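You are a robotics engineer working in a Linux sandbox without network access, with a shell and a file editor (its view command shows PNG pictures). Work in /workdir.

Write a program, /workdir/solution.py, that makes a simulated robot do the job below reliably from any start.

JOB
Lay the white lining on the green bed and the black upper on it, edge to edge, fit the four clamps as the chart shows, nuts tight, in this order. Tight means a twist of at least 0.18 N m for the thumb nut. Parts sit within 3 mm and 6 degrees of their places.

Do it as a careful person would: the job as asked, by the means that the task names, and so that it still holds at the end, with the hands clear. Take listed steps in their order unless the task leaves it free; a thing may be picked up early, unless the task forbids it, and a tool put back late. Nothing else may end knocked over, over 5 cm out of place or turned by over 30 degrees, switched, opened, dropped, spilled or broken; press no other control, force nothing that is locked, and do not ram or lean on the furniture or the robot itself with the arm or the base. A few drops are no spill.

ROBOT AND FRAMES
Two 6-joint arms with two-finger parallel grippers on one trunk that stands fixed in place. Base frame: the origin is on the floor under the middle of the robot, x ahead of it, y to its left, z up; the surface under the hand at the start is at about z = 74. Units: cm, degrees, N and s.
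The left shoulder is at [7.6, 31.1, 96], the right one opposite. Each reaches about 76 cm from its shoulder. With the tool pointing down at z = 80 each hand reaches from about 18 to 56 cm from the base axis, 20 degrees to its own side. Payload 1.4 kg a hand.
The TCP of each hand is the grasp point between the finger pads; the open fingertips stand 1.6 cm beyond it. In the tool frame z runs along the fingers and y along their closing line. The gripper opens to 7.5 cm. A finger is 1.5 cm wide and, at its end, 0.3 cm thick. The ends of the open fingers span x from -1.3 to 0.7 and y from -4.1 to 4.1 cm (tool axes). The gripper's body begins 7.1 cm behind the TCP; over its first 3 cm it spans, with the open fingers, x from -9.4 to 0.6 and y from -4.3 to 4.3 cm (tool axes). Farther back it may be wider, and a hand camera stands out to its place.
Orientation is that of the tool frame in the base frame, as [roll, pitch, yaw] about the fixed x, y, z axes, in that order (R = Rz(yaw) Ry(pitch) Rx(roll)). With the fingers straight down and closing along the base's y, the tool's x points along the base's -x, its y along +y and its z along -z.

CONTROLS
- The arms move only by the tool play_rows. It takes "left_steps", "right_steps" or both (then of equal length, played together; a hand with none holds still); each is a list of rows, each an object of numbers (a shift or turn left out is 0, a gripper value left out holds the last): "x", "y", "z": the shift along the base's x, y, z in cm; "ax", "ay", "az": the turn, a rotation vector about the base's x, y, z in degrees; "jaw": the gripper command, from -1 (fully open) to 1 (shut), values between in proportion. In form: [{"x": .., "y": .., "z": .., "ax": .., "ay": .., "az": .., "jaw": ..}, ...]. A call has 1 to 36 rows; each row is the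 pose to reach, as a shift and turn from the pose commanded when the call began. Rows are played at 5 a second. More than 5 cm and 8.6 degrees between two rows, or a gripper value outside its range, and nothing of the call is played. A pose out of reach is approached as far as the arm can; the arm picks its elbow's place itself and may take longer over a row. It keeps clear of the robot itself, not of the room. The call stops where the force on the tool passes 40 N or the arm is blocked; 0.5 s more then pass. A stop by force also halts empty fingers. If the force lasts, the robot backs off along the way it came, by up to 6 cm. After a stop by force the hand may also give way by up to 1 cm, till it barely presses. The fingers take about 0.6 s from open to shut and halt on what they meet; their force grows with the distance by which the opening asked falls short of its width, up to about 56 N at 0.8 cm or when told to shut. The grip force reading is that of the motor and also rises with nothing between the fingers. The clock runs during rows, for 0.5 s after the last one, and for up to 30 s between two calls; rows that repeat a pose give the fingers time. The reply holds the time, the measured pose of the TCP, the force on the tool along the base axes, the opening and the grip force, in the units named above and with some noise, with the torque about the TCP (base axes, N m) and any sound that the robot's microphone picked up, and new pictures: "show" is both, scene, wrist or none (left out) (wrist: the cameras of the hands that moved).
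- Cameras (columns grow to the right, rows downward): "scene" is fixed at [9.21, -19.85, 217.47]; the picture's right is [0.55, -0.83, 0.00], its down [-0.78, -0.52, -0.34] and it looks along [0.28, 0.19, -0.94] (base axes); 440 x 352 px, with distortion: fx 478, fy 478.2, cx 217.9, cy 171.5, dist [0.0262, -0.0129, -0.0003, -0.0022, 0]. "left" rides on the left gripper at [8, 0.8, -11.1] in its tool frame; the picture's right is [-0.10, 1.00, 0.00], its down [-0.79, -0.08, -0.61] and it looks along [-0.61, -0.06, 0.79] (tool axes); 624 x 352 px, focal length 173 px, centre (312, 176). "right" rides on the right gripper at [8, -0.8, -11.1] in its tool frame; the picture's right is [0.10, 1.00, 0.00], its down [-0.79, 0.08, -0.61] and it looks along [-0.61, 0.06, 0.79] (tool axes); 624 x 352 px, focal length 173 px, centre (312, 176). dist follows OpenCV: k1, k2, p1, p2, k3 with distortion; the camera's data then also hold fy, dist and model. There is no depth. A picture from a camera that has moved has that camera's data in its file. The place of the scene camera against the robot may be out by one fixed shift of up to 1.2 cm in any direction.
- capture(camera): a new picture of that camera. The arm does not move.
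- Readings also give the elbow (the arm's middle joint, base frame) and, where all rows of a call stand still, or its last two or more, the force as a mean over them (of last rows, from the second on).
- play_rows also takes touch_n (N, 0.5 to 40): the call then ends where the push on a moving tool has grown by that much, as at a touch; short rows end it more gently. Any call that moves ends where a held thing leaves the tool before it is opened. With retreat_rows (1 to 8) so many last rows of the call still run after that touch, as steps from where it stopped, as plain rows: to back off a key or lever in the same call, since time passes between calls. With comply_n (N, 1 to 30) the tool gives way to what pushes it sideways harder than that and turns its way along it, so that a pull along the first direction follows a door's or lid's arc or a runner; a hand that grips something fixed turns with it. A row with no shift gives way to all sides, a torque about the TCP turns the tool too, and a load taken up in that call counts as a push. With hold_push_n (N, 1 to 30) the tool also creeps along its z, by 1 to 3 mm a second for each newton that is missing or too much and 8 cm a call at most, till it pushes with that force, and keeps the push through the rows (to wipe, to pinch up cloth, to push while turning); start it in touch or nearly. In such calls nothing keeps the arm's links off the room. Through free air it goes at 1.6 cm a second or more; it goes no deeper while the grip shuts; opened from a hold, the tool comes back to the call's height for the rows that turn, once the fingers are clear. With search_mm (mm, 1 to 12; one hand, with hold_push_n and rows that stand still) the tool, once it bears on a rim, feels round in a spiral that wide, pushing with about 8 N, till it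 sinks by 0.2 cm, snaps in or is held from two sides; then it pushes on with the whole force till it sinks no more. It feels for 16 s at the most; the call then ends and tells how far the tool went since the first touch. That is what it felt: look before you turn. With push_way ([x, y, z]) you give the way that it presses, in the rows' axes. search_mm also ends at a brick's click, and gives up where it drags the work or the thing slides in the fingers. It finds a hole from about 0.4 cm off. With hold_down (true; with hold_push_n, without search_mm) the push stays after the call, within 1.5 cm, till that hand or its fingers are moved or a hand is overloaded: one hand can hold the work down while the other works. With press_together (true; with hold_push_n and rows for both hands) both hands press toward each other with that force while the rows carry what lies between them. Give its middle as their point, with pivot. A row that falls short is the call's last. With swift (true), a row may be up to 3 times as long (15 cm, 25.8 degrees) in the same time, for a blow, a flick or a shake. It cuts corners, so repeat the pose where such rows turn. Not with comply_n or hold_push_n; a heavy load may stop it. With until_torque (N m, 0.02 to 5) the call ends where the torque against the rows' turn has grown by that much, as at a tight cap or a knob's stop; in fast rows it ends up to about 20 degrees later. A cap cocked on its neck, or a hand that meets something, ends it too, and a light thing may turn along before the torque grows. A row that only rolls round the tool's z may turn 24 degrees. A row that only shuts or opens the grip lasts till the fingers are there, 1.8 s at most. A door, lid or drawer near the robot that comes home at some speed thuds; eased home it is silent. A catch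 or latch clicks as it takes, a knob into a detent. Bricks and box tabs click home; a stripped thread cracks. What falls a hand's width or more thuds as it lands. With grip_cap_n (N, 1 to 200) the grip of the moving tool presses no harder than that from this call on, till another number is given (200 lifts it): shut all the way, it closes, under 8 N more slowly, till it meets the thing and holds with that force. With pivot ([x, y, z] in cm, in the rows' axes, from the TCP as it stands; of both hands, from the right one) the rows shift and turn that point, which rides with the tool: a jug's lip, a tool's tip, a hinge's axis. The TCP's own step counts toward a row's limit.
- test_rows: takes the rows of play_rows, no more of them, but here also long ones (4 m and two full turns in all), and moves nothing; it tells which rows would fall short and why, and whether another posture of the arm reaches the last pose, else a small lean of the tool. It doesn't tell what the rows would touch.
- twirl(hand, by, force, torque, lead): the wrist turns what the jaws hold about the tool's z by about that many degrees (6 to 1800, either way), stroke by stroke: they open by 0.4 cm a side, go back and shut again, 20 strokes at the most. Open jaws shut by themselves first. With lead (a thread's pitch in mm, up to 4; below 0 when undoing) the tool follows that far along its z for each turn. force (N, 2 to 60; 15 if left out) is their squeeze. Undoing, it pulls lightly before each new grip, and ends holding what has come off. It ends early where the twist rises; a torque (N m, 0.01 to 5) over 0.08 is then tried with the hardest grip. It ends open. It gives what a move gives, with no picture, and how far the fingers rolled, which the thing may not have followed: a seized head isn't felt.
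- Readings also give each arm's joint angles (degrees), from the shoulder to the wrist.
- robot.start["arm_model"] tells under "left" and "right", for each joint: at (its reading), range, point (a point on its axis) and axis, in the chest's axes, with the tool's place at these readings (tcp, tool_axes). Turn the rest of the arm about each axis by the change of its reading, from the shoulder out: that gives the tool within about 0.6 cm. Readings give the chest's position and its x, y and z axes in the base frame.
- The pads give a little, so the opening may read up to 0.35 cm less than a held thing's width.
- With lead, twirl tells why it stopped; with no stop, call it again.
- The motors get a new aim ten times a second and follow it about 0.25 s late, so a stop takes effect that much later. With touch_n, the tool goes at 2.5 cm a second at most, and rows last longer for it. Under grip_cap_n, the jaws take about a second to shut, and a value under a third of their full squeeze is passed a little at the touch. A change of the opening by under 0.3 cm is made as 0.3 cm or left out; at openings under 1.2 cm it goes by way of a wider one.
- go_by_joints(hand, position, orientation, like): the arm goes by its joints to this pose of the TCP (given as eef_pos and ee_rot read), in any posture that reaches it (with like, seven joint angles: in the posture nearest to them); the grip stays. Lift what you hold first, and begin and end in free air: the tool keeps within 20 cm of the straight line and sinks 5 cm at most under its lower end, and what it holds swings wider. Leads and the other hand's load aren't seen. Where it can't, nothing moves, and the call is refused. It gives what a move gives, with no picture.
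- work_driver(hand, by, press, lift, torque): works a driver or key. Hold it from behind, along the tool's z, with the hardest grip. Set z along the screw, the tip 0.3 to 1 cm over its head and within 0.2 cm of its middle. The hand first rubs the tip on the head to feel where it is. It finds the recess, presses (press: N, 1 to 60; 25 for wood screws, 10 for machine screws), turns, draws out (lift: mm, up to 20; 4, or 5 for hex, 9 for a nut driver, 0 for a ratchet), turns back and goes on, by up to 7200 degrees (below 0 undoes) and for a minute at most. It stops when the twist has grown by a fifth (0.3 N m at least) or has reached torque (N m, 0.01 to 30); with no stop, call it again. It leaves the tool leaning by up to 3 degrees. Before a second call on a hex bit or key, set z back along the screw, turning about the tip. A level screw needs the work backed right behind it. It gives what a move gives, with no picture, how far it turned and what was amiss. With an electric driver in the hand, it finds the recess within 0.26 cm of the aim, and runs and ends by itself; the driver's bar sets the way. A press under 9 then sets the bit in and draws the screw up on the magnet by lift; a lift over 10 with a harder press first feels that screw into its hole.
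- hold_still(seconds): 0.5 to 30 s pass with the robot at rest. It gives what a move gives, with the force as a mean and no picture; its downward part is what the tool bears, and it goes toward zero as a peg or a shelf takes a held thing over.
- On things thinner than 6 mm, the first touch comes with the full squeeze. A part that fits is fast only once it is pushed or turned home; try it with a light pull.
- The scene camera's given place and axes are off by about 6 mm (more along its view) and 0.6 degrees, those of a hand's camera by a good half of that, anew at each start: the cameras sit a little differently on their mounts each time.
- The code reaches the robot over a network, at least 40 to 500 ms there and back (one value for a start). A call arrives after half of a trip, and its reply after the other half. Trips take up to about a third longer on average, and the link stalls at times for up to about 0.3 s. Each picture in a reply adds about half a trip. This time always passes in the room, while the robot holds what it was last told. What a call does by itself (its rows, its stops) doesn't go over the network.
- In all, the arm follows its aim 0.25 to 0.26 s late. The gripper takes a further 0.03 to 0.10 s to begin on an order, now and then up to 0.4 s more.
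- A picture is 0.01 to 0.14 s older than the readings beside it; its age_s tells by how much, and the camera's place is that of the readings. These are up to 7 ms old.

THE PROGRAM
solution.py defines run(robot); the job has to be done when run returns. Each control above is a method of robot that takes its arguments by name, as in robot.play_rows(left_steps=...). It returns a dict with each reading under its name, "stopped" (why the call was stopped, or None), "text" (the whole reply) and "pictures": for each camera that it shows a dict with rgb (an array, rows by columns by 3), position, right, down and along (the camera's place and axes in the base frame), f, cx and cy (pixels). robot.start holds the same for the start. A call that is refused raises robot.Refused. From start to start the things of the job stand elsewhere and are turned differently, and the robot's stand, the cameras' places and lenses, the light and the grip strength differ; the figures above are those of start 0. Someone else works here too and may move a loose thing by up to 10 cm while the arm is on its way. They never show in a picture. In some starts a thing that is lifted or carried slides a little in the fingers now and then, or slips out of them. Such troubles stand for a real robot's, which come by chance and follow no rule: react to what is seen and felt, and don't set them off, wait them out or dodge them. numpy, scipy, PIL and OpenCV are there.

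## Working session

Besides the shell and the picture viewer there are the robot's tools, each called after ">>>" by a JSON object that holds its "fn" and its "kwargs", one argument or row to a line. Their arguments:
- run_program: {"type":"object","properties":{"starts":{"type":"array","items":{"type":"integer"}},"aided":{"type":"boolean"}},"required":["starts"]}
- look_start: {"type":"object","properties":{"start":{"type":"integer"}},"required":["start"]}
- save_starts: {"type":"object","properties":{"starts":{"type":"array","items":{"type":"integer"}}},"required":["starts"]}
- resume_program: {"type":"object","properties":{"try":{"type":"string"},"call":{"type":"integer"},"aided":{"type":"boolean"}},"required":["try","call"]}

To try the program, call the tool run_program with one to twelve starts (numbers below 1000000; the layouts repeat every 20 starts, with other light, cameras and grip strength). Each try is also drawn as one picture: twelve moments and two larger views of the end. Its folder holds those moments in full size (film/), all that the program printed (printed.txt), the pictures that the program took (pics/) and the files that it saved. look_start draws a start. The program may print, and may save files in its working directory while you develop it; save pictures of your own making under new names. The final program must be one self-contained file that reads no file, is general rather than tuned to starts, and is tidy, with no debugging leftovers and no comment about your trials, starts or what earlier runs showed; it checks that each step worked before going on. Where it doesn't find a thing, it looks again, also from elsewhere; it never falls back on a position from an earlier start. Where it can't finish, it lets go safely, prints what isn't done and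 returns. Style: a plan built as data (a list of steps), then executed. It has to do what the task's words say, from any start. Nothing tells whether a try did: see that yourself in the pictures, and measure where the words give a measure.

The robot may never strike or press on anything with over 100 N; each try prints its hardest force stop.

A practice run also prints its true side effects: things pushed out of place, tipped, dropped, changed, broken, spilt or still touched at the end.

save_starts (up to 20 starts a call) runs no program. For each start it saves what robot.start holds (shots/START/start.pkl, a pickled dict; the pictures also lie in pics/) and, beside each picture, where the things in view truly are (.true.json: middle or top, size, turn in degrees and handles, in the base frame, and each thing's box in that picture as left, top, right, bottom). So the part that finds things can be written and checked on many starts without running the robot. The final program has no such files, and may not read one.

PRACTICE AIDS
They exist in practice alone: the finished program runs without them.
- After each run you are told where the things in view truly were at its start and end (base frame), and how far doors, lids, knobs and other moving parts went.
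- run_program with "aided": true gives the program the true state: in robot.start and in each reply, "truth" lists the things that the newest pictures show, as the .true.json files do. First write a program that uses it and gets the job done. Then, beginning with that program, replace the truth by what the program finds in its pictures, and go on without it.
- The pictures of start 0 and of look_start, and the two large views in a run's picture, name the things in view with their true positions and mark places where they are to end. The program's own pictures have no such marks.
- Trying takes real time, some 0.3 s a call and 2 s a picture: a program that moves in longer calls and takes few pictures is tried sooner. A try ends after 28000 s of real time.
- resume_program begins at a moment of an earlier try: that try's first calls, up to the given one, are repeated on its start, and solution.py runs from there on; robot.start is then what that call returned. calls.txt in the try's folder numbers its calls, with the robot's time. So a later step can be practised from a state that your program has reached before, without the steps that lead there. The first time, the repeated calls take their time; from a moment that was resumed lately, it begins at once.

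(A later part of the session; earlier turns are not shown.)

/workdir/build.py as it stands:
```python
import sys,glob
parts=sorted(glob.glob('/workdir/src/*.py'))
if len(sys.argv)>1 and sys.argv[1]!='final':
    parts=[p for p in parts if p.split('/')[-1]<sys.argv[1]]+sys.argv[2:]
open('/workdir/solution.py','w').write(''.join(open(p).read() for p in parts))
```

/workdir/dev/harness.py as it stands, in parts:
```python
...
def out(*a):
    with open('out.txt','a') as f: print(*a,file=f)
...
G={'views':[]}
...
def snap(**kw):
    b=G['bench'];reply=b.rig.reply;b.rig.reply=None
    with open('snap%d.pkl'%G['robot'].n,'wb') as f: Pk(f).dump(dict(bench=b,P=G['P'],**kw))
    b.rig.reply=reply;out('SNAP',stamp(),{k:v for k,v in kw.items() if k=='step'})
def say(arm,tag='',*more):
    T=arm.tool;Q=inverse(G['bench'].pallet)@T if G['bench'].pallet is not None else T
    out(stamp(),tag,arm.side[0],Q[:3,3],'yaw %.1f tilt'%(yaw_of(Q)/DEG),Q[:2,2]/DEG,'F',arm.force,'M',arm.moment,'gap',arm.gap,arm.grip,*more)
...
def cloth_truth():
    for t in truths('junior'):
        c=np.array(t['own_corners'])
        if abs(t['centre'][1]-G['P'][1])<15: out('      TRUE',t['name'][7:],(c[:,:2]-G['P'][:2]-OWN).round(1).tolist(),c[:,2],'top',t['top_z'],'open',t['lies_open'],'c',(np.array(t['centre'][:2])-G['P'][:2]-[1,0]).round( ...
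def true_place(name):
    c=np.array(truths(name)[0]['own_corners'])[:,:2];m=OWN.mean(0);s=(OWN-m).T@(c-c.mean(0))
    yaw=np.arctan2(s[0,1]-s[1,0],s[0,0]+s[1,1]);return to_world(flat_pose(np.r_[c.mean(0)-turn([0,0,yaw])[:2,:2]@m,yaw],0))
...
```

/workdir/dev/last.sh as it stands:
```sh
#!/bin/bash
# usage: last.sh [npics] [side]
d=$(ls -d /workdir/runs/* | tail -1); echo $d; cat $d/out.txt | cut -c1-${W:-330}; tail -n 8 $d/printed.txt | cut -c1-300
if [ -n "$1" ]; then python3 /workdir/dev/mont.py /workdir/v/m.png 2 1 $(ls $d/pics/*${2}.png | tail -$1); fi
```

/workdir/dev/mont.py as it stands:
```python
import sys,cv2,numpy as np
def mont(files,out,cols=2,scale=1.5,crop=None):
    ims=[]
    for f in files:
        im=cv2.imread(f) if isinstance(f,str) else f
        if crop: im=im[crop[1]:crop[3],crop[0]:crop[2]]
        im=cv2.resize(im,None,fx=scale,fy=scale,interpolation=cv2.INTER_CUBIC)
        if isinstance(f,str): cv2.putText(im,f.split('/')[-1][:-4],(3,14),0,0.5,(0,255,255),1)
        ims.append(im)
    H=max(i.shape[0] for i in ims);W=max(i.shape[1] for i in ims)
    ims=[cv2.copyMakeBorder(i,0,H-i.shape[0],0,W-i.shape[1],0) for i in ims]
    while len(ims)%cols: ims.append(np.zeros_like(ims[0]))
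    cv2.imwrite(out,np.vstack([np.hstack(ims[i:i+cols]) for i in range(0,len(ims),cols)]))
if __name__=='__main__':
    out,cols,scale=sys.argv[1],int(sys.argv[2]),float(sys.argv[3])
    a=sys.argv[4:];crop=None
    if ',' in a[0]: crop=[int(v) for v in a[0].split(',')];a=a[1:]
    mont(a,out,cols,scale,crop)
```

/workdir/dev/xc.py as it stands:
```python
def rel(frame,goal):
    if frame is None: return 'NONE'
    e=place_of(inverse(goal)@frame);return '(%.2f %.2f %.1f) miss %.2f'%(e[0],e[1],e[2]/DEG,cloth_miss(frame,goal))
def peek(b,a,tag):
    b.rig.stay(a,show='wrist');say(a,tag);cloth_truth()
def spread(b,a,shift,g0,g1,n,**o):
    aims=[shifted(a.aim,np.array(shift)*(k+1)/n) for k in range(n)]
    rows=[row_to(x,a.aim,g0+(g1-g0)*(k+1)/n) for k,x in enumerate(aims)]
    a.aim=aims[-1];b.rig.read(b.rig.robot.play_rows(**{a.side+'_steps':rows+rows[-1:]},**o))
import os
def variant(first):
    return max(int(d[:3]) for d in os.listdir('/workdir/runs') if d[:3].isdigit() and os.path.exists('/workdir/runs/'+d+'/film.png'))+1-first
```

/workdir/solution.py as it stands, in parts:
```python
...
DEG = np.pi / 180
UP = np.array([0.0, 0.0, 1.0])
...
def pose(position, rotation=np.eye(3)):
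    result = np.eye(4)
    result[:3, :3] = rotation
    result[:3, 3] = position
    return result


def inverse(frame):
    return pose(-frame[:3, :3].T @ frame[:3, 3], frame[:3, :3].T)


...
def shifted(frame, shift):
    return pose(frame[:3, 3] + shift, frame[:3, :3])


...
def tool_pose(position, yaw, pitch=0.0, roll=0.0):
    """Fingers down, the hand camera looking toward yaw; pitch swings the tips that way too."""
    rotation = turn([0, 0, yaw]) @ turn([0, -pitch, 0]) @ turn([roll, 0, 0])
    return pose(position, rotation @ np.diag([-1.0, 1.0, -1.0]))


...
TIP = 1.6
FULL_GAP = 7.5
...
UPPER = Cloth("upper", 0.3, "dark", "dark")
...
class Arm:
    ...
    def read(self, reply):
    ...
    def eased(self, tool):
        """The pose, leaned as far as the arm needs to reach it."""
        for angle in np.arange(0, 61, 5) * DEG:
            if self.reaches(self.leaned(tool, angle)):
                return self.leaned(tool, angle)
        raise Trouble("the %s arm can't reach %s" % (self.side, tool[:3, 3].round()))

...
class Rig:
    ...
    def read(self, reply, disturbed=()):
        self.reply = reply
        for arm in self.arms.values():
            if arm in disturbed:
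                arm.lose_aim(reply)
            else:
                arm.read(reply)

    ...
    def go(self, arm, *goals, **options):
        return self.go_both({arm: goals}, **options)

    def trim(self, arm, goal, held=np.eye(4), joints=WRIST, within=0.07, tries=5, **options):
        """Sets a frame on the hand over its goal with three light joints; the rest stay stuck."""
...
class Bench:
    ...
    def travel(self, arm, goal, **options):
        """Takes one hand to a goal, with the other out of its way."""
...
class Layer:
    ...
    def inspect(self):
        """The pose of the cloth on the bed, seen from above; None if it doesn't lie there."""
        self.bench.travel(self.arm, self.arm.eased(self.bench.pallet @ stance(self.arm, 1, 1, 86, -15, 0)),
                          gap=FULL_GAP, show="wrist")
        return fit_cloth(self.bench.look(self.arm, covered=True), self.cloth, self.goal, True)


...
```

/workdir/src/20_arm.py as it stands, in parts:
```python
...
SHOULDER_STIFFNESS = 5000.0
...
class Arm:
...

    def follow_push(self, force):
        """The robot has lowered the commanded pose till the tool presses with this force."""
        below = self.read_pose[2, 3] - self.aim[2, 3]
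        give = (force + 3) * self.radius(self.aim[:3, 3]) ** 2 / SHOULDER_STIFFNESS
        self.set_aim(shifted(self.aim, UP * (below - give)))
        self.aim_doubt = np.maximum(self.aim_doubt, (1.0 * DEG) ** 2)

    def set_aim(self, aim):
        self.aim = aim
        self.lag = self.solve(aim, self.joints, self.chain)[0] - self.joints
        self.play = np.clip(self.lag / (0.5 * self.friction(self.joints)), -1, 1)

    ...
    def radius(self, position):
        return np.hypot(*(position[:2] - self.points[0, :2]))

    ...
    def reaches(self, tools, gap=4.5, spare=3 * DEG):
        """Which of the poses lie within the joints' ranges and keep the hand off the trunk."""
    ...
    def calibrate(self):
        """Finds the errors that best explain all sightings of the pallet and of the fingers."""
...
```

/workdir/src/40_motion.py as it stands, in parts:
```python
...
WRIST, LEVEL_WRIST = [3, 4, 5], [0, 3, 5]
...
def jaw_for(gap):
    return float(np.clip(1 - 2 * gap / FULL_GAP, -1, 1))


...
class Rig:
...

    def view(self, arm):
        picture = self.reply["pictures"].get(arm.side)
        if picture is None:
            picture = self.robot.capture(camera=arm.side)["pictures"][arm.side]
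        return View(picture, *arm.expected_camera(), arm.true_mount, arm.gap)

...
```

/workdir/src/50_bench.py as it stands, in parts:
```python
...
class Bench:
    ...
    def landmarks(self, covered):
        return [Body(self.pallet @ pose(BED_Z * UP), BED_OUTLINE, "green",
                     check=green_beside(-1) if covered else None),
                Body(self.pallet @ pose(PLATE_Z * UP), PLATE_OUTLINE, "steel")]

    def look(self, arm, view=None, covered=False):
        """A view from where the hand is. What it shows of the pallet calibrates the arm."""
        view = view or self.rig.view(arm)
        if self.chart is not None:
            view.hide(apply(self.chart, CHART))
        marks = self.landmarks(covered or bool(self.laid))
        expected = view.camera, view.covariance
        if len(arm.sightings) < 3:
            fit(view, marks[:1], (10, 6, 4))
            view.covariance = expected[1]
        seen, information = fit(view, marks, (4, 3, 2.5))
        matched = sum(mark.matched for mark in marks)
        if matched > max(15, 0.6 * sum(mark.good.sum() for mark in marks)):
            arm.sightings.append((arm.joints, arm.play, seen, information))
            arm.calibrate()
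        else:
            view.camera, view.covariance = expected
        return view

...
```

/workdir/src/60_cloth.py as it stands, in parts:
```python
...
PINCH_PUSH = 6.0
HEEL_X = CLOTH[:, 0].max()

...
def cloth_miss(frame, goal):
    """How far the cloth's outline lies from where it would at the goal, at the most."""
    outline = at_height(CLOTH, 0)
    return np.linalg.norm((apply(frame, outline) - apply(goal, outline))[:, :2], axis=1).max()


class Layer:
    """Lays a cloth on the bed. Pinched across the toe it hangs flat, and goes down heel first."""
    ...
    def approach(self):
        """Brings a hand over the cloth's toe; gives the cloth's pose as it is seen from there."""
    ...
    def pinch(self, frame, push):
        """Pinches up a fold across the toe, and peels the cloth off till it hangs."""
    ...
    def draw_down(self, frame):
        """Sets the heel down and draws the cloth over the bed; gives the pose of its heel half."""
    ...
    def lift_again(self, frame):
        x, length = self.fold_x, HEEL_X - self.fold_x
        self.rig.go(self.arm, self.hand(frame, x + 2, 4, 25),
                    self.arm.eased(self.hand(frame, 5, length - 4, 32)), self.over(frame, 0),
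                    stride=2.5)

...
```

>>> {"fn": "resume_program", "kwargs": {
  "try": "032_start1",
  "call": 34,
  "aided": true
}}

```text
start 1: the program ran to its end; ended at 126 s after 6 calls; force stops 0; side effects: none; picture: runs/037_start1/film.png
truly, at the start (base frame, cm): junior lining middle [30.2, 31.0, 74.1], its own corners [[38.5, 20.1, 74.1], [38.5, 41.9, 74.1], [20.4, 35.8, 74.1], [20.4, 26.2, 74.1]], 100% lying open; junior upper middle [30.2, -32.0, 74.2], its own corners [[38.5, -42.9, 74.2], [38.5, -21.1, 74.2], [20.4, -27.2, 74.2], [20.4, -36.8, 74.2]], 100% lying open; finger clamp middle [63.4, 26.4, 74.8], turned -21.0 degrees; finger clamp middle [52.5, 20.3, 74.8], turned 63.0 degrees; finger clamp middle [51.6, 8.0, 74.8], turned -14.0 degrees; finger clamp middle [45.0, 29.9, 74.8], turned -57.0 degrees; thumb nut middle [41.8, -21.5, 74.7], turned 72.0 degrees; thumb nut middle [51.4, -5.9, 74.7], turned -49.0 degrees; thumb nut middle [43.7, -37.9, 74.7], turned 90.0 degrees; thumb nut middle [54.7, -39.3, 74.7], turned -81.0 degrees; left insole middle [29.3, -53.7, 75.2], turned -90.0 degrees; left midsole middle [29.3, -63.5, 74.7], turned -90.0 degrees; side pad middle [44.5, -53.5, 74.4], turned -90.0 degrees; ball pad middle [44.5, -59.0, 74.4], turned -90.0 degrees; heel cushion middle [44.5, -65.0, 74.4], turned -90.0 degrees; shank middle [50.7, -59.0, 75.2], turned 0.0 degrees
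truly, at the end (base frame, cm): junior lining middle [34.1, -0.3, 75.2], its own corners [[42.2, -11.4, 75.2], [42.3, 10.8, 75.2], [24.4, 4.3, 75.5], [24.5, -4.5, 75.2]], 100% lying open; junior upper middle [30.2, -32.0, 74.2], its own corners [[38.5, -42.9, 74.2], [38.5, -21.1, 74.2], [20.4, -27.2, 74.2], [20.4, -36.8, 74.2]], 100% lying open; finger clamp middle [63.4, 26.4, 74.8], turned -21.0 degrees; finger clamp middle [52.5, 20.3, 74.8], turned 63.0 degrees; finger clamp middle [51.6, 8.0, 74.8], turned -14.0 degrees; finger clamp middle [45.0, 29.9, 74.8], turned -57.0 degrees; thumb nut middle [41.8, -21.5, 74.7], turned 72.0 degrees; thumb nut middle [51.4, -5.9, 74.7], turned -49.0 degrees; thumb nut middle [43.7, -37.9, 74.7], turned 90.0 degrees; thumb nut middle [54.7, -39.3, 74.7], turned -81.0 degrees; left insole middle [29.3, -53.7, 75.2], turned -90.0 degrees; insole rest middle [29.3, -53.7, 74.5], turned -90.0 degrees; left midsole middle [29.3, -63.5, 74.7], turned -90.0 degrees; side pad middle [44.5, -53.5, 74.4], turned -90.0 degrees; chart middle [67.0, -1.8, 87.3], turned -92.0 degrees; ball pad middle [44.5, -59.0, 74.4], turned -90.0 degrees
```

```bash
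cd /workdir && for d in runs/03[4-7]*; do grep -E "VARIANT|TRUE|laid|Error|Trouble" $d/out.txt | sed -E 's/yaw.*gap/gap/' ; done; python3 dev/mont.py v/m.png 2 1 $(for d in runs/03[4-7]*; do ls $d/pics/*left.png | tail -2; done)
```

```text
VARIANT (0.5, 2.5, 30, 1.5, 0)
      TRUE lining [[-0.1, 0.1], [0.2, 0.3], [2.7, -0.5], [2.6, 1.9]] [75.2 75.2 76.  76.3] top 78.7 open 0.99 c [0.6 0.3]
39 t124 w20 laid l [ 1.02  0.82 85.95] gap 7.5 0.1 (1.22 0.22 -2.0) miss 1.60
      TRUE lining [[0.6, -0.0], [0.8, 0.4], [1.0, -0.0], [1.0, 0.8]] [75.2 75.2 75.6 75.2] top 76.0 open 1.0 c [0.9 0.2]
VARIANT (1.2, 4, 35, 1.5, 0)
      TRUE lining [[-0.1, -0.0], [0.3, 0.4], [3.5, -0.6], [3.2, 2.1]] [75.2 75.2 77.3 77.7] top 80.2 open 0.95 c [0.9 0.3]
39 t124 w26 laid l [ 0.99  0.87 85.92] gap 7.5 0.1 (0.78 0.25 -2.0) miss 1.16
      TRUE lining [[0.2, -0.0], [0.4, 0.4], [0.6, -0.0], [0.6, 0.9]] [75.2 75.2 75.4 75.2] top 76.0 open 1.0 c [0.4 0.3]
VARIANT (0.5, 2.5, 30, 4, 1.6)
      TRUE lining [[-0.0, -0.0], [0.2, 0.3], [2.8, -0.5], [2.6, 1.9]] [75.2 75.2 76.  76.2] top 78.7 open 0.99 c [0.6 0.3]
40 t126 w25 laid l [ 0.98  0.89 86.02] gap 7.5 0.0 (1.19 0.22 -2.0) miss 1.58
      TRUE lining [[0.6, -0.0], [0.7, 0.4], [1.0, -0.0], [1.0, 0.8]] [75.2 75.2 75.7 75.2] top 76.0 open 1.0 c [0.8 0.2]
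VARIANT (1.2, 4, 35, 5, 1.5)
      TRUE lining [[-0.1, -0.1], [0.3, 0.4], [3.6, -0.6], [3.2, 2.1]] [75.2 75.2 77.3 77.6] top 80.1 open 0.95 c [0.9 0.3]
40 t126 w26 laid l [ 0.96  0.9  85.97] gap 7.5 0.0 (0.78 0.21 -1.9) miss 1.15
      TRUE lining [[0.2, -0.0], [0.3, 0.4], [0.5, -0.0], [0.6, 0.8]] [75.2 75.2 75.5 75.2] top 76.0 open 1.0 c [0.4 0.2]
```

View /workdir/v/m.png

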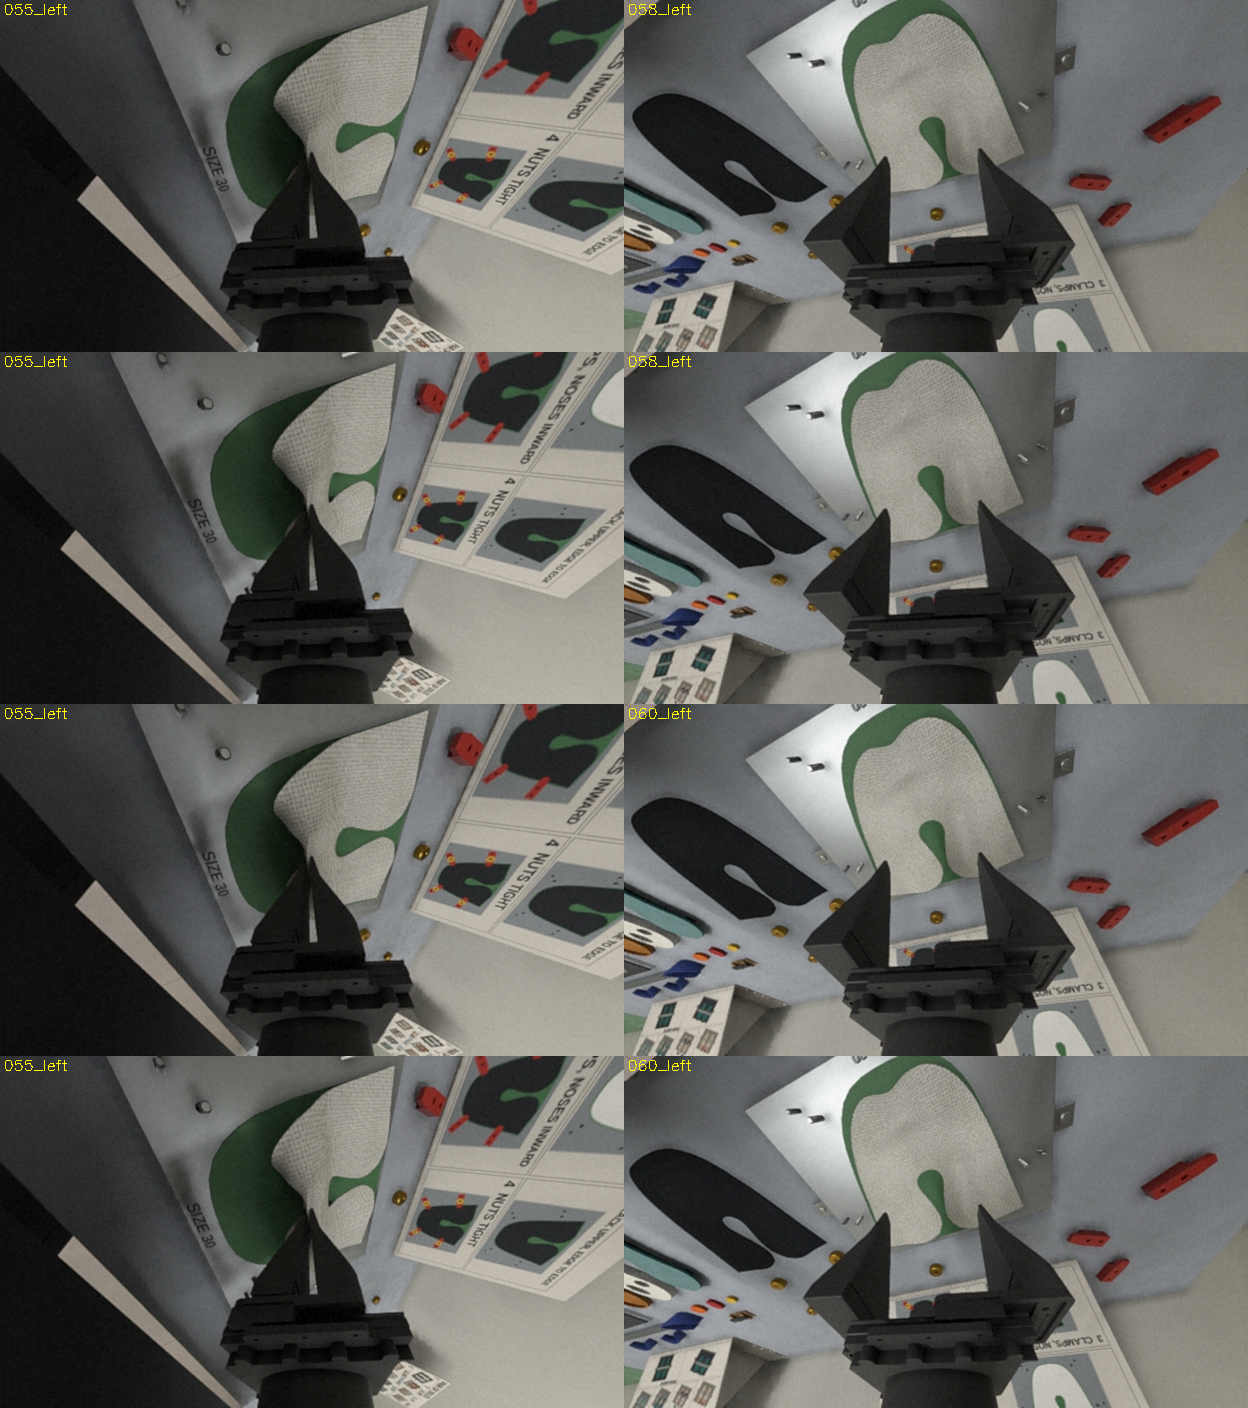

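```bash
cd /workdir && grep -E "lining|upper|REL| down| over| taut|look" runs/014*/out.txt runs/015*/out.txt runs/016*/out.txt -h | cut -c1-130 | sed -E 's/yaw.*//' | head -70; echo "037_start1 40" > dev/resume.txt; cat > dev/x6.py <<'EOF'
def touch(b,a,F,x,gap,depth=1.2):
    G_=a.eased(F@tool_pose([x-0.3,0,TIP],-a.sign*0*DEG))
    b.travel(a,shifted(G_,[0,0,3]),gap=gap)
    b.rig.go(a,shifted(G_,[0,0,0.8]));b.rig.trim(a,G_,within=0.12,tries=2)
    b.rig.go(a,shifted(G_,[0,0,-depth]),stride=0.5,pressing=True);say(a,'press')
def experiment(b,st):
    L=st['L'];a=L.arm;rig=b.rig;b.laid=[]
    seen=L.inspect()
    for x,g0,g1 in ((-4.5,6.2,7.5),(-6.5,6.5,7.5)):
        touch(b,a,seen,x,g0);peek(b,a,'pressed')
        spread(b,a,[0,0,0],g0,g1,4);peek(b,a,'spread')
        rig.go(a,shifted(a.tool,[0,0,0.6]),shifted(a.tool,[0,0,3]),stride=1.0)
        seen=L.inspect();say(a,'laid',rel(seen,L.goal));cloth_truth();snap(L=L)
EOF
python3 build.py 70 dev/harness.py dev/xc.py dev/x6.py; python3 -c "exec(open('/workdir/solution.py').read())"
```

```text
       upper [[-1.4, -0.3], [-1.0, -0.7], [-0.0, -1.0], [-0.4, 1.0]] [74.2 74.2 74.5 74.2] 75.4 1.0
53 t115 w56 over r [52.28 -0.5  92.96] 
       lining [[-0.2, -0.5], [-0.5, -0.0], [-0.1, -0.9], [0.1, -0.1]] [75.2 75.2 75.2 75.2] 75.9 1.0
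       upper [[1.7, 2.0], [3.5, -0.8], [17.2, -1.3], [16.0, 2.1]] [76.1 77.3 89.6 90.1] 92.4 0.35
54 t118 w66 taut [-0.04  0.2  -0.1 ] r [43.44 -0.68 86.78] 
       lining [[-0.2, -0.5], [-0.5, -0.0], [-0.1, -0.9], [0.1, -0.1]] [75.2 75.2 75.2 75.2] 75.9 1.0
       upper [[1.2, -1.0], [2.3, -0.4], [8.3, -1.4], [7.2, 1.6]] [75.  75.1 83.6 84.2] 86.2 0.82
55 t121 w75 down r [37.54 -0.26 78.39] 
       lining [[-0.3, -0.5], [-0.5, -0.1], [-0.2, -0.8], [-0.1, -0.2]] [75.2 75.2 75.2 75.2] 75.3 1.0
       upper [[-0.4, -0.9], [1.2, -1.4], [2.6, -1.2], [1.5, 1.2]] [75.5 75.5 75.4 76.1] 77.9 1.0
   REL [ 0.79 -0.86] -4.812004741036355
57 t126 w88 over r [51.27  0.25 93.24] 
58 t129 w98 taut [0.09 0.2  0.16] r [42.45 -0.59 86.53] 
       lining [[-0.2, -0.5], [-0.5, -0.1], [-0.2, -0.8], [-0.0, -0.1]] [75.2 75.2 75.2 75.2] 75.7 1.0
       upper [[3.2, 2.4], [-1.0, 2.3], [7.6, -1.3], [7.3, 2.0]] [74.7 75.5 84.  83. ] 86.3 0.81
59 t131 w106 down r [36.46 -1.09 78.1 ] 
       lining [[-0.3, -0.5], [-0.5, -0.1], [-0.2, -0.8], [-0.1, -0.2]] [75.2 75.2 75.2 75.2] 75.3 1.0
       upper [[1.1, 2.0], [-1.9, 1.7], [1.4, -1.3], [2.2, 0.8]] [75.5 75.4 75.9 75.8] 78.1 1.0
   REL [0.02 2.15] 7.427307580825569
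61 t136 w118 over r [51.25 -1.62 93.13] 
62 t139 w127 taut [ 0.01  0.09 -0.08] r [42.37 -1.44 86.77] 
       lining [[-0.3, -0.5], [-0.5, -0.1], [-0.2, -0.8], [-0.0, -0.2]] [75.2 75.2 75.2 75.2] 75.7 1.0
       upper [[-0.5, -2.8], [2.3, -2.3], [7.5, -2.2], [6.1, 0.9]] [75.3 75.  83.7 84.4] 86.1 0.81
63 t142 w137 down r [36.47 -0.9  78.29] 
       lining [[-0.3, -0.5], [-0.5, -0.1], [-0.3, -0.8], [-0.1, -0.2]] [75.2 75.2 75.2 75.2] 75.3 1.0
       upper [[-2.2, -2.0], [0.7, -3.0], [2.2, -2.0], [0.6, 0.7]] [77.9 75.5 75.4 76. ] 77.9 0.98
   REL [-0.37 -2.2 ] -8.453352230387804
65 t147 w151 over r [51.36  0.26 93.17] 
66 t150 w161 taut [0.11 0.13 0.11] r [42.48 -0.6  86.58] 
       lining [[-0.3, -0.5], [-0.5, -0.1], [-0.2, -0.8], [-0.1, -0.1]] [75.2 75.2 75.2 75.2] 75.7 1.0
       upper [[3.1, 1.9], [-0.6, 2.0], [7.7, -1.3], [7.5, 2.0]] [74.7 75.4 84.  83.1] 86.3 0.79
67 t153 w172 down r [36.42 -1.17 78.22] 
       lining [[-0.3, -0.5], [-0.6, -0.1], [-0.3, -0.8], [-0.1, -0.2]] [75.2 75.2 75.2 75.2] 75.3 1.0
       upper [[1.3, 1.9], [-1.8, 1.8], [1.6, -1.4], [2.5, 1.1]] [75.4 75.5 76.  75.5] 78.3 1.0
   REL [0.23 2.15] 7.35588218922789
       lining [[-1.0, -0.5], [-0.8, -0.2], [-0.8, -0.4], [-0.8, -0.1]] [75.2 75.2 75.2 75.2] 75.4 1.0
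       upper [[1.3, 1.8], [-2.1, 1.7], [-0.1, -1.4], [1.5, -0.1]] [75.4 75.4 77.4 76.6] 78.2 1.0
69 t156 w183 look r [41.89 -0.45 87.25] 
       lining [[-1.0, -0.5], [-0.8, -0.2], [-0.7, -0.4], [-0.8, -0.1]] [75.2 75.2 75.2 75.2] 75.4 1.0
       upper [[1.3, 1.8], [-2.0, 1.7], [-0.1, -1.4], [1.5, -0.1]] [75.4 75.4 77.4 76.7] 78.3 1.0
       upper [[-1.4, -0.3], [-1.0, -0.7], [-0.0, -1.0], [-0.4, 1.0]] [74.2 74.2 74.5 74.2] 75.4 1.0
53 t115 w61 over r [52.34 -0.42 93.03] 
       lining [[-0.2, -0.5], [-0.5, -0.0], [-0.1, -0.9], [0.1, -0.1]] [75.2 75.2 75.2 75.2] 75.9 1.0
       upper [[1.8, 2.0], [3.5, -0.7], [17.3, -1.2], [16.0, 2.2]] [76.2 77.4 89.6 90.2] 92.4 0.34
54 t118 w74 taut [-0.09  0.23 -0.11] r [43.49 -0.71 86.79] 
       lining [[-0.2, -0.5], [-0.5, -0.0], [-0.1, -0.9], [0.1, -0.1]] [75.2 75.2 75.2 75.2] 75.9 1.0
       upper [[1.1, -1.1], [2.4, -0.6], [8.4, -1.5], [7.2, 1.6]] [75.  75.  83.6 84.2] 86.2 0.81
55 t121 w90 down r [37.58 -0.31 78.38] 
       lining [[-0.3, -0.4], [-0.5, -0.0], [-0.2, -0.8], [-0.1, -0.2]] [75.2 75.2 75.2 75.2] 75.3 1.0
       upper [[-0.5, -1.1], [1.3, -1.6], [2.7, -1.3], [1.5, 1.2]] [75.5 75.4 75.4 76.2] 77.9 1.0
   REL [ 0.79 -1.16] -5.346584188054776
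57 t125 w107 over r [51.3   0.43 93.19] 
58 t128 w120 taut [-0.17  0.17 -0.15] r [42.69 -0.34 86.83] 
       lining [[-0.2, -0.5], [-0.5, -0.0], [-0.2, -0.8], [-0.0, -0.1]] [75.2 75.2 75.2 75.2] 75.7 1.0
       upper [[1.1, -0.1], [0.7, 0.5], [7.3, -1.4], [6.7, 1.6]] [75.  75.  83.9 84.4] 86.3 0.82
59 t131 w139 down r [36.67 -0.59 78.32] 
       lining [[-0.3, -0.5], [-0.5, -0.0], [-0.2, -0.8], [-0.1, -0.2]] [75.2 75.2 75.2 75.2] 75.3 1.0
       upper [[-0.3, -0.0], [-0.6, -0.5], [1.5, -1.8], [1.0, 0.7]] [75.5 75.5 75.4 76.1] 77.8 1.0
   REL [-0.05  0.  ] 0.29307973874824345
61 t135 w158 over r [51.26  0.56 93.13] 
62 t138 w171 taut [0.09 0.16 0.02] r [42.48 -0.29 86.67] 
       lining [[-0.3, -0.5], [-0.5, -0.0], [-0.2, -0.8], [-0.0, -0.2]] [75.2 75.2 75.2 75.2] 75.7 1.0
       upper [[0.9, -0.3], [0.8, 0.4], [7.1, -1.3], [6.5, 1.7]] [75.  75.  83.7 84.2] 86.1 0.81
63 t141 w186 down r [36.68 -0.46 78.32] 
       lining [[-0.3, -0.5], [-0.6, -0.0], [-0.3, -0.8], [-0.1, -0.2]] [75.2 75.2 75.2 75.2] 75.3 1.0
       upper [[-0.5, -0.2], [-0.3, -0.6], [1.7, -1.7], [0.9, 0.9]] [75.5 75.5 75.4 76.2] 77.8 1.0
   REL [ 0.05 -0.15] -1.3062077309565363
65 t146 w204 over r [51.12  0.8  93.35] 
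66 t148 w217 taut [0.06 0.21 0.03] r [42.44 -0.4  86.66] 
       lining [[-0.3, -0.5], [-0.5, -0.0], [-0.2, -0.8], [-0.1, -0.2]] [75.2 75.2 75.2 75.2] 75.7 1.0
```

>>> {"fn": "resume_program", "kwargs": {
  "try": "037_start1",
  "call": 40,
  "aided": true
}}

```text
start 1: the program ran to its end; ended at 155 s after 20 calls; force stops 0; side effects: none; picture: runs/038_start1/film.png
truly, at the start (base frame, cm): junior lining middle [30.2, 31.0, 74.1], its own corners [[38.5, 20.1, 74.1], [38.5, 41.9, 74.1], [20.4, 35.8, 74.1], [20.4, 26.2, 74.1]], 100% lying open; junior upper middle [30.2, -32.0, 74.2], its own corners [[38.5, -42.9, 74.2], [38.5, -21.1, 74.2], [20.4, -27.2, 74.2], [20.4, -36.8, 74.2]], 100% lying open; finger clamp middle [63.4, 26.4, 74.8], turned -21.0 degrees; finger clamp middle [52.5, 20.3, 74.8], turned 63.0 degrees; finger clamp middle [51.6, 8.0, 74.8], turned -14.0 degrees; finger clamp middle [45.0, 29.9, 74.8], turned -57.0 degrees; thumb nut middle [41.8, -21.5, 74.7], turned 72.0 degrees; thumb nut middle [51.4, -5.9, 74.7], turned -49.0 degrees; thumb nut middle [43.7, -37.9, 74.7], turned 90.0 degrees; thumb nut middle [54.7, -39.3, 74.7], turned -81.0 degrees; left insole middle [29.3, -53.7, 75.2], turned -90.0 degrees; left midsole middle [29.3, -63.5, 74.7], turned -90.0 degrees; side pad middle [44.5, -53.5, 74.4], turned -90.0 degrees; ball pad middle [44.5, -59.0, 74.4], turned -90.0 degrees; heel cushion middle [44.5, -65.0, 74.4], turned -90.0 degrees; shank middle [50.7, -59.0, 75.2], turned 0.0 degrees
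truly, at the end (base frame, cm): junior lining middle [34.1, -0.5, 75.2], its own corners [[42.4, -11.3, 75.2], [42.5, 10.3, 75.2], [24.3, 4.2, 75.3], [24.4, -5.2, 75.2]], 100% lying open; junior upper middle [30.2, -32.0, 74.2], its own corners [[38.5, -42.9, 74.2], [38.5, -21.1, 74.2], [20.4, -27.2, 74.2], [20.4, -36.8, 74.2]], 100% lying open; finger clamp middle [63.4, 26.4, 74.8], turned -21.0 degrees; finger clamp middle [52.5, 20.3, 74.8], turned 63.0 degrees; finger clamp middle [51.6, 8.0, 74.8], turned -14.0 degrees; finger clamp middle [45.0, 29.9, 74.8], turned -57.0 degrees; thumb nut middle [41.8, -21.5, 74.7], turned 72.0 degrees; thumb nut middle [51.4, -5.9, 74.7], turned -49.0 degrees; thumb nut middle [43.7, -37.9, 74.7], turned 90.0 degrees; thumb nut middle [54.7, -39.3, 74.7], turned -81.0 degrees; left insole middle [29.3, -53.7, 75.2], turned -90.0 degrees; insole rest middle [29.3, -53.7, 74.5], turned -90.0 degrees; left midsole middle [29.3, -63.5, 74.7], turned -90.0 degrees; side pad middle [44.5, -53.5, 74.4], turned -90.0 degrees; chart middle [67.0, -1.8, 87.3], turned -92.0 degrees; ball pad middle [44.5, -59.0, 74.4], turned -90.0 degrees
```

```bash
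cd /workdir && dev/last.sh 6 left
```

```text
/workdir/runs/038_start1
41 t127 w2 look l [ 1.01  0.86 86.09] yaw -15.2 tilt [0.04 0.06] F [ 1.9 -2.2 -1.7] M [ 0.02 -0.07  0.02] gap 7.5 0.0 | cam moved [ 0.03 -0.01 -0.11] [ 0.1 -0.   0. ] used
45 t133 w14 press l [-4.05  0.42 76.72] yaw -1.5 tilt [0.08 0.03] F [-2.3  4.1  9.8] M [ 0.13 -0.1   0.03] gap 6.19 0.1
46 t134 w17 pressed l [-4.05  0.42 76.73] yaw -1.5 tilt [0.08 0.03] F [-3.18  4.78  9.36] M [ 0.02 -0.13  0.07] gap 6.19 0.0
      TRUE lining [[0.2, -0.1], [0.4, 0.4], [0.5, -0.0], [0.6, 0.8]] [75.2 75.2 75.2 75.3] top 75.7 open 1.0 c [0.4 0.2]
48 t136 w26 spread l [-4.06  0.38 76.75] yaw -1.8 tilt [-0.05 -0.07] F [-2.38  3.81  9.59] M [ 0.01 -0.05  0.07] gap 7.39 0.0
      TRUE lining [[0.4, 0.1], [0.5, 0.1], [0.6, 0.1], [0.5, 0.4]] [75.2 75.2 75.2 75.3] top 75.4 open 1.0 c [0.4 0.2]
50 t140 w33 look l [ 0.85  0.72 86.1 ] yaw -14.9 tilt [ 0.28 -0.01] F [-5.9  3.8 -3.2] M [-0.12 -0.09  0.01] gap 7.45 0.0 | cam moved [ 0.09 -0.02 -0.06] [-0.  -0.2  0. ] used
50 t140 w33 laid l [ 0.85  0.72 86.1 ] yaw -14.9 tilt [ 0.28 -0.01] F [-5.9  3.8 -3.2] M [-0.12 -0.09  0.01] gap 7.45 0.0 (0.61 0.17 -1.0) miss 0.80
      TRUE lining [[0.3, 0.1], [0.5, 0.1], [0.5, 0.1], [0.5, 0.5]] [75.2 75.2 75.3 75.2] top 75.7 open 1.0 c [0.4 0.2]
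SNAP 50 t140 w33 {}
55 t147 w47 press l [-6.38  0.4  76.76] yaw -1.3 tilt [-0.19  0.37] F [-0.6  1.3  8.9] M [ 0.05 -0.02  0.04] gap 6.44 0.0
56 t148 w51 pressed l [-6.38  0.4  76.76] yaw -1.3 tilt [-0.19  0.37] F [-0.37  1.37  8.73] M [ 0.04 -0.05  0.03] gap 6.44 0.1
      TRUE lining [[0.3, 0.1], [0.5, 0.1], [0.5, 0.1], [0.5, 0.4]] [75.2 75.2 75.2 75.2] top 75.5 open 1.0 c [0.4 0.2]
58 t151 w61 spread l [-6.33  0.5  76.76] yaw -1.2 tilt [-0.82  0.07] F [-0.1   1.06  9.33] M [ 0.1  -0.09  0.02] gap 7.45 0.1
      TRUE lining [[0.4, 0.1], [0.5, -0.2], [0.5, -0.0], [0.5, 0.1]] [75.2 75.2 75.2 75.2] top 75.2 open 1.0 c [ 0.4 -0. ]
60 t155 w68 look l [ 0.94  0.91 85.95] yaw -14.9 tilt [ 0.06 -0.18] F [-8.3  7.4 -0.8] M [-0.14 -0.03  0.09] gap 7.5 0.1 | cam moved [ 0.05 -0.    0.01] [-0.  -0.2 -0. ] used
60 t155 w68 laid l [ 0.94  0.91 85.95] yaw -14.9 tilt [ 0.06 -0.18] F [-8.3  7.4 -0.8] M [-0.14 -0.03  0.09] gap 7.5 0.1 (0.55 -0.05 -0.5) miss 0.66
      TRUE lining [[0.4, 0.1], [0.5, -0.1], [0.4, -0.1], [0.5, 0.1]] [75.2 75.2 75.3 75.2] top 75.6 open 1.0 c [ 0.4 -0. ]
SNAP 60 t155 w68 {}
END 60 t155 w68
```

View /workdir/v/m.png

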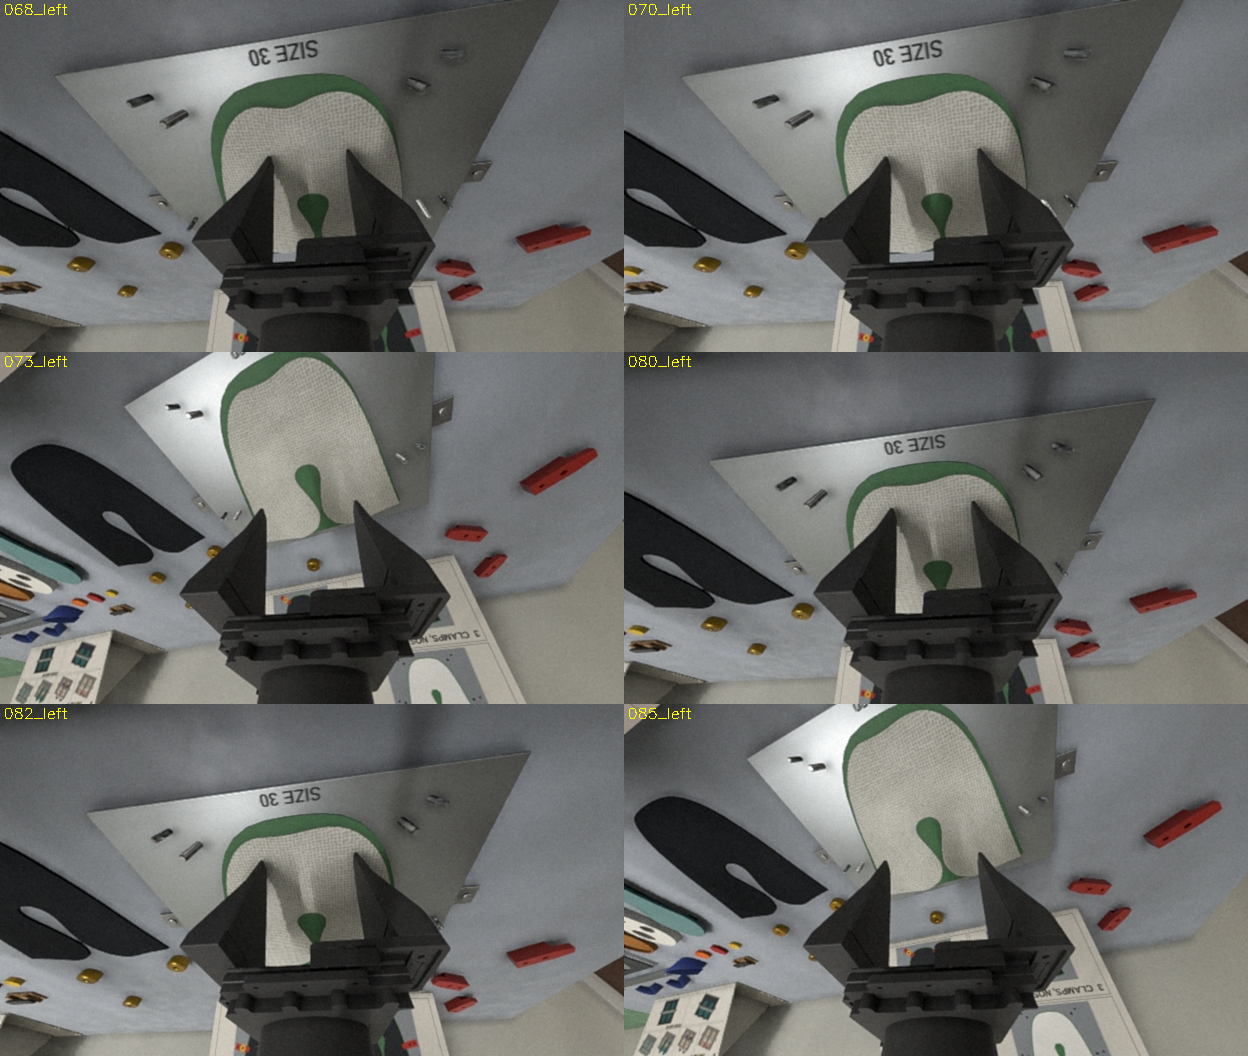

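```bash
cd /workdir
python3 - <<'EOF'
s=open('src/20_arm.py').read()
s=s.replace('''        give = (force + 3) * self.radius(self.aim[:3, 3]) ** 2 / SHOULDER_STIFFNESS
        self.set_aim(shifted(self.aim, UP * (below - give)))
''','''        self.set_aim(shifted(self.aim, UP * (below - self.give(force + 3))))
''')
s=s.replace('''    def follow_push(self, force):''','''    def give(self, force):
        """How far below what it touches the hand has to aim, here, to press with this force."""
        return force * self.radius(self.aim[:3, 3]) ** 2 / SHOULDER_STIFFNESS

    def follow_push(self, force):''')
open('src/20_arm.py','w').write(s)

s=open('src/40_motion.py').read()
s=s.replace('''    def view(self, arm):''','''    def open_slowly(self, arm, gap, rows):
        steps = [{"jaw": jaw_for(part)} for part in np.linspace(arm.gap, gap, rows + 1)[1:]]
        self.read(self.robot.play_rows(**{arm.side + "_steps": steps}))

    def view(self, arm):''')
open('src/40_motion.py','w').write(s)

s=open('src/50_bench.py').read()
s=s.replace('''    def look(self, arm, view=None, covered=False):
        """A view from where the hand is. What it shows of the pallet calibrates the arm."""''','''    def look(self, arm, view=None, covered=False, pressing=False):
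        """A view from where the hand is. What it shows of the pallet calibrates a free arm."""''')
s=s.replace('''        if matched > max(15, 0.6 * sum(mark.good.sum() for mark in marks)):
            arm.sightings.append((arm.joints, arm.play, seen, information))
            arm.calibrate()
        else:
            view.camera, view.covariance = expected
        return view''','''        if matched <= max(15, 0.6 * sum(mark.good.sum() for mark in marks)):
            view.camera, view.covariance = expected
        elif not pressing:
            arm.sightings.append((arm.joints, arm.play, seen, information))
            arm.calibrate()
        return view''')
s=s.replace('''        marks = self.landmarks(covered or bool(self.laid))
''','''        if pressing:
            view.covariance = view.covariance + np.diag([0.15 ** 2] * 3 + [(0.4 * DEG) ** 2] * 3)
        marks = self.landmarks(covered or bool(self.laid))
''')
open('src/50_bench.py','w').write(s)

s=open('src/60_cloth.py').read()
s=s.replace('''HEEL_X =''','''SMOOTHING_PUSH = 5.0
FINGERTIPS = pose([0.3, 0, TIP])
HEEL_X =''')
s+='''
    def press(self, frame, x, gap):
        """Presses the fingertips on the laid cloth, one on each side of its middle line."""
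        arm = self.arm
        for pitch in np.arange(0, 41, 5) * DEG:
            tool = frame @ tool_pose([x, 0, self.cloth.thickness], 0, pitch) @ inverse(FINGERTIPS)
            if arm.reaches(np.array([shifted(tool, z * UP) for z in (-2, 3)]), FULL_GAP).all():
                break
        self.bench.travel(arm, shifted(tool, 3 * UP), gap=gap)
        self.rig.go(arm, shifted(tool, 0.8 * UP))
        self.rig.trim(arm, tool, within=0.15, tries=2)
        self.rig.go(arm, shifted(tool, -arm.give(SMOOTHING_PUSH) * UP), stride=0.6, pressing=True)

    def lift_off(self):
        tool = self.arm.tool
        self.rig.go(self.arm, shifted(tool, 0.1 * UP), shifted(tool, 0.6 * UP),
                    shifted(tool, 3 * UP), stride=1.0)

    def smooth(self, frame):
        """Strokes out the ridge that the pinch leaves along the toe."""
        self.press(frame, -6, 4.5)
        self.rig.open_slowly(self.arm, FULL_GAP, 7)
        self.lift_off()

    def slide(self, frame, goal):
        """Slides the cloth under the fingertips, watching it, till it lies at the goal."""
        self.press(frame, 2, FULL_GAP)
        for _ in range(6):
            frame = fit_cloth(self.bench.look(self.arm, covered=True, pressing=True),
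                              self.cloth, frame, True)
            if frame is None or cloth_miss(frame, goal) < 0.1:
                break
            tips = self.arm.tool @ FINGERTIPS
            self.rig.trim(self.arm, goal @ inverse(frame) @ tips, FINGERTIPS, LEVEL_WRIST,
                          within=0.05, tries=3)
        self.lift_off()
'''
open('src/60_cloth.py','w').write(s)
EOF
cat >> dev/xc.py <<'EOF'
_fc=fit_cloth
def fit_cloth(view,cloth,frame,on_bed,*a):
    f=_fc(view,cloth,frame,on_bed,*a)
    if on_bed: out('      seen',cloth.name,rel(f,G['bench'].pallet));cloth_truth()
    return f
EOF
sed -i 's/^    G\[.views.\].append(dict(n=G/    G["robot"].truth=G["robot"].truth\n&/' dev/harness.py
cat > dev/x7.py <<'EOF'
def experiment(b,st):
    L=st['L'];a=L.arm;rig=b.rig;b.laid=[]
    seen=L.inspect()
    L.smooth(seen);seen=L.inspect()
    L.slide(seen,L.goal);seen=L.inspect();b.laid.append((L.cloth,seen));snap()
    L=Layer(b,UPPER)
    F=L.approach();a=L.arm;out('found',rel(F,true_place('upper')),'xp',L.pinch_x)
    ok=L.pinch(F,PINCH_PUSH);say(a,'pinched',ok);snap(L=L)
    aim=L.goal
    for k in range(3):
        seen=L.draw_down(aim);snap(L=L,aim=aim)
        if cloth_miss(seen,L.goal)<0.15 or k==2: break
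        L.lift_again(aim);aim=L.goal@inverse(seen)@aim
EOF
python3 build.py 70 dev/harness.py dev/xc.py dev/x7.py; python3 -c "exec(open('/workdir/solution.py').read())"
```

```text
(no output)
```

>>> {"fn": "resume_program", "kwargs": {
  "try": "037_start1",
  "call": 40,
  "aided": true
}}

```text
start 1: the program ran to its end; ended at 226 s after 56 calls; force stops 0; side effects: junior upper is still touched; picture: runs/039_start1/film.png
truly, at the start (base frame, cm): junior lining middle [30.2, 31.0, 74.1], its own corners [[38.5, 20.1, 74.1], [38.5, 41.9, 74.1], [20.4, 35.8, 74.1], [20.4, 26.2, 74.1]], 100% lying open; junior upper middle [30.2, -32.0, 74.2], its own corners [[38.5, -42.9, 74.2], [38.5, -21.1, 74.2], [20.4, -27.2, 74.2], [20.4, -36.8, 74.2]], 100% lying open; finger clamp middle [63.4, 26.4, 74.8], turned -21.0 degrees; finger clamp middle [52.5, 20.3, 74.8], turned 63.0 degrees; finger clamp middle [51.6, 8.0, 74.8], turned -14.0 degrees; finger clamp middle [45.0, 29.9, 74.8], turned -57.0 degrees; thumb nut middle [41.8, -21.5, 74.7], turned 72.0 degrees; thumb nut middle [51.4, -5.9, 74.7], turned -49.0 degrees; thumb nut middle [43.7, -37.9, 74.7], turned 90.0 degrees; thumb nut middle [54.7, -39.3, 74.7], turned -81.0 degrees; left insole middle [29.3, -53.7, 75.2], turned -90.0 degrees; left midsole middle [29.3, -63.5, 74.7], turned -90.0 degrees; side pad middle [44.5, -53.5, 74.4], turned -90.0 degrees; ball pad middle [44.5, -59.0, 74.4], turned -90.0 degrees; heel cushion middle [44.5, -65.0, 74.4], turned -90.0 degrees; shank middle [50.7, -59.0, 75.2], turned 0.0 degrees
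truly, at the end (base frame, cm): junior lining middle [33.3, -0.4, 75.2], its own corners [[41.7, -11.2, 75.2], [41.6, 10.5, 75.2], [23.5, 4.3, 75.2], [23.6, -5.0, 75.3]], 100% lying open; junior upper middle [34.0, -0.6, 75.8], its own corners [[41.9, -11.6, 75.5], [42.1, 10.1, 75.5], [26.0, 2.9, 75.4], [25.3, -4.2, 76.4]], 100% lying open; finger clamp middle [63.4, 26.4, 74.8], turned -21.0 degrees; finger clamp middle [52.5, 20.3, 74.8], turned 63.0 degrees; finger clamp middle [51.6, 8.0, 74.8], turned -14.0 degrees; finger clamp middle [45.0, 29.9, 74.8], turned -57.0 degrees; thumb nut middle [41.8, -21.5, 74.7], turned 72.0 degrees; thumb nut middle [51.4, -5.9, 74.7], turned -49.0 degrees; thumb nut middle [43.7, -37.9, 74.7], turned 90.0 degrees; thumb nut middle [54.7, -39.3, 74.7], turned -81.0 degrees; chart middle [67.0, -1.8, 87.3], turned -92.0 degrees
```

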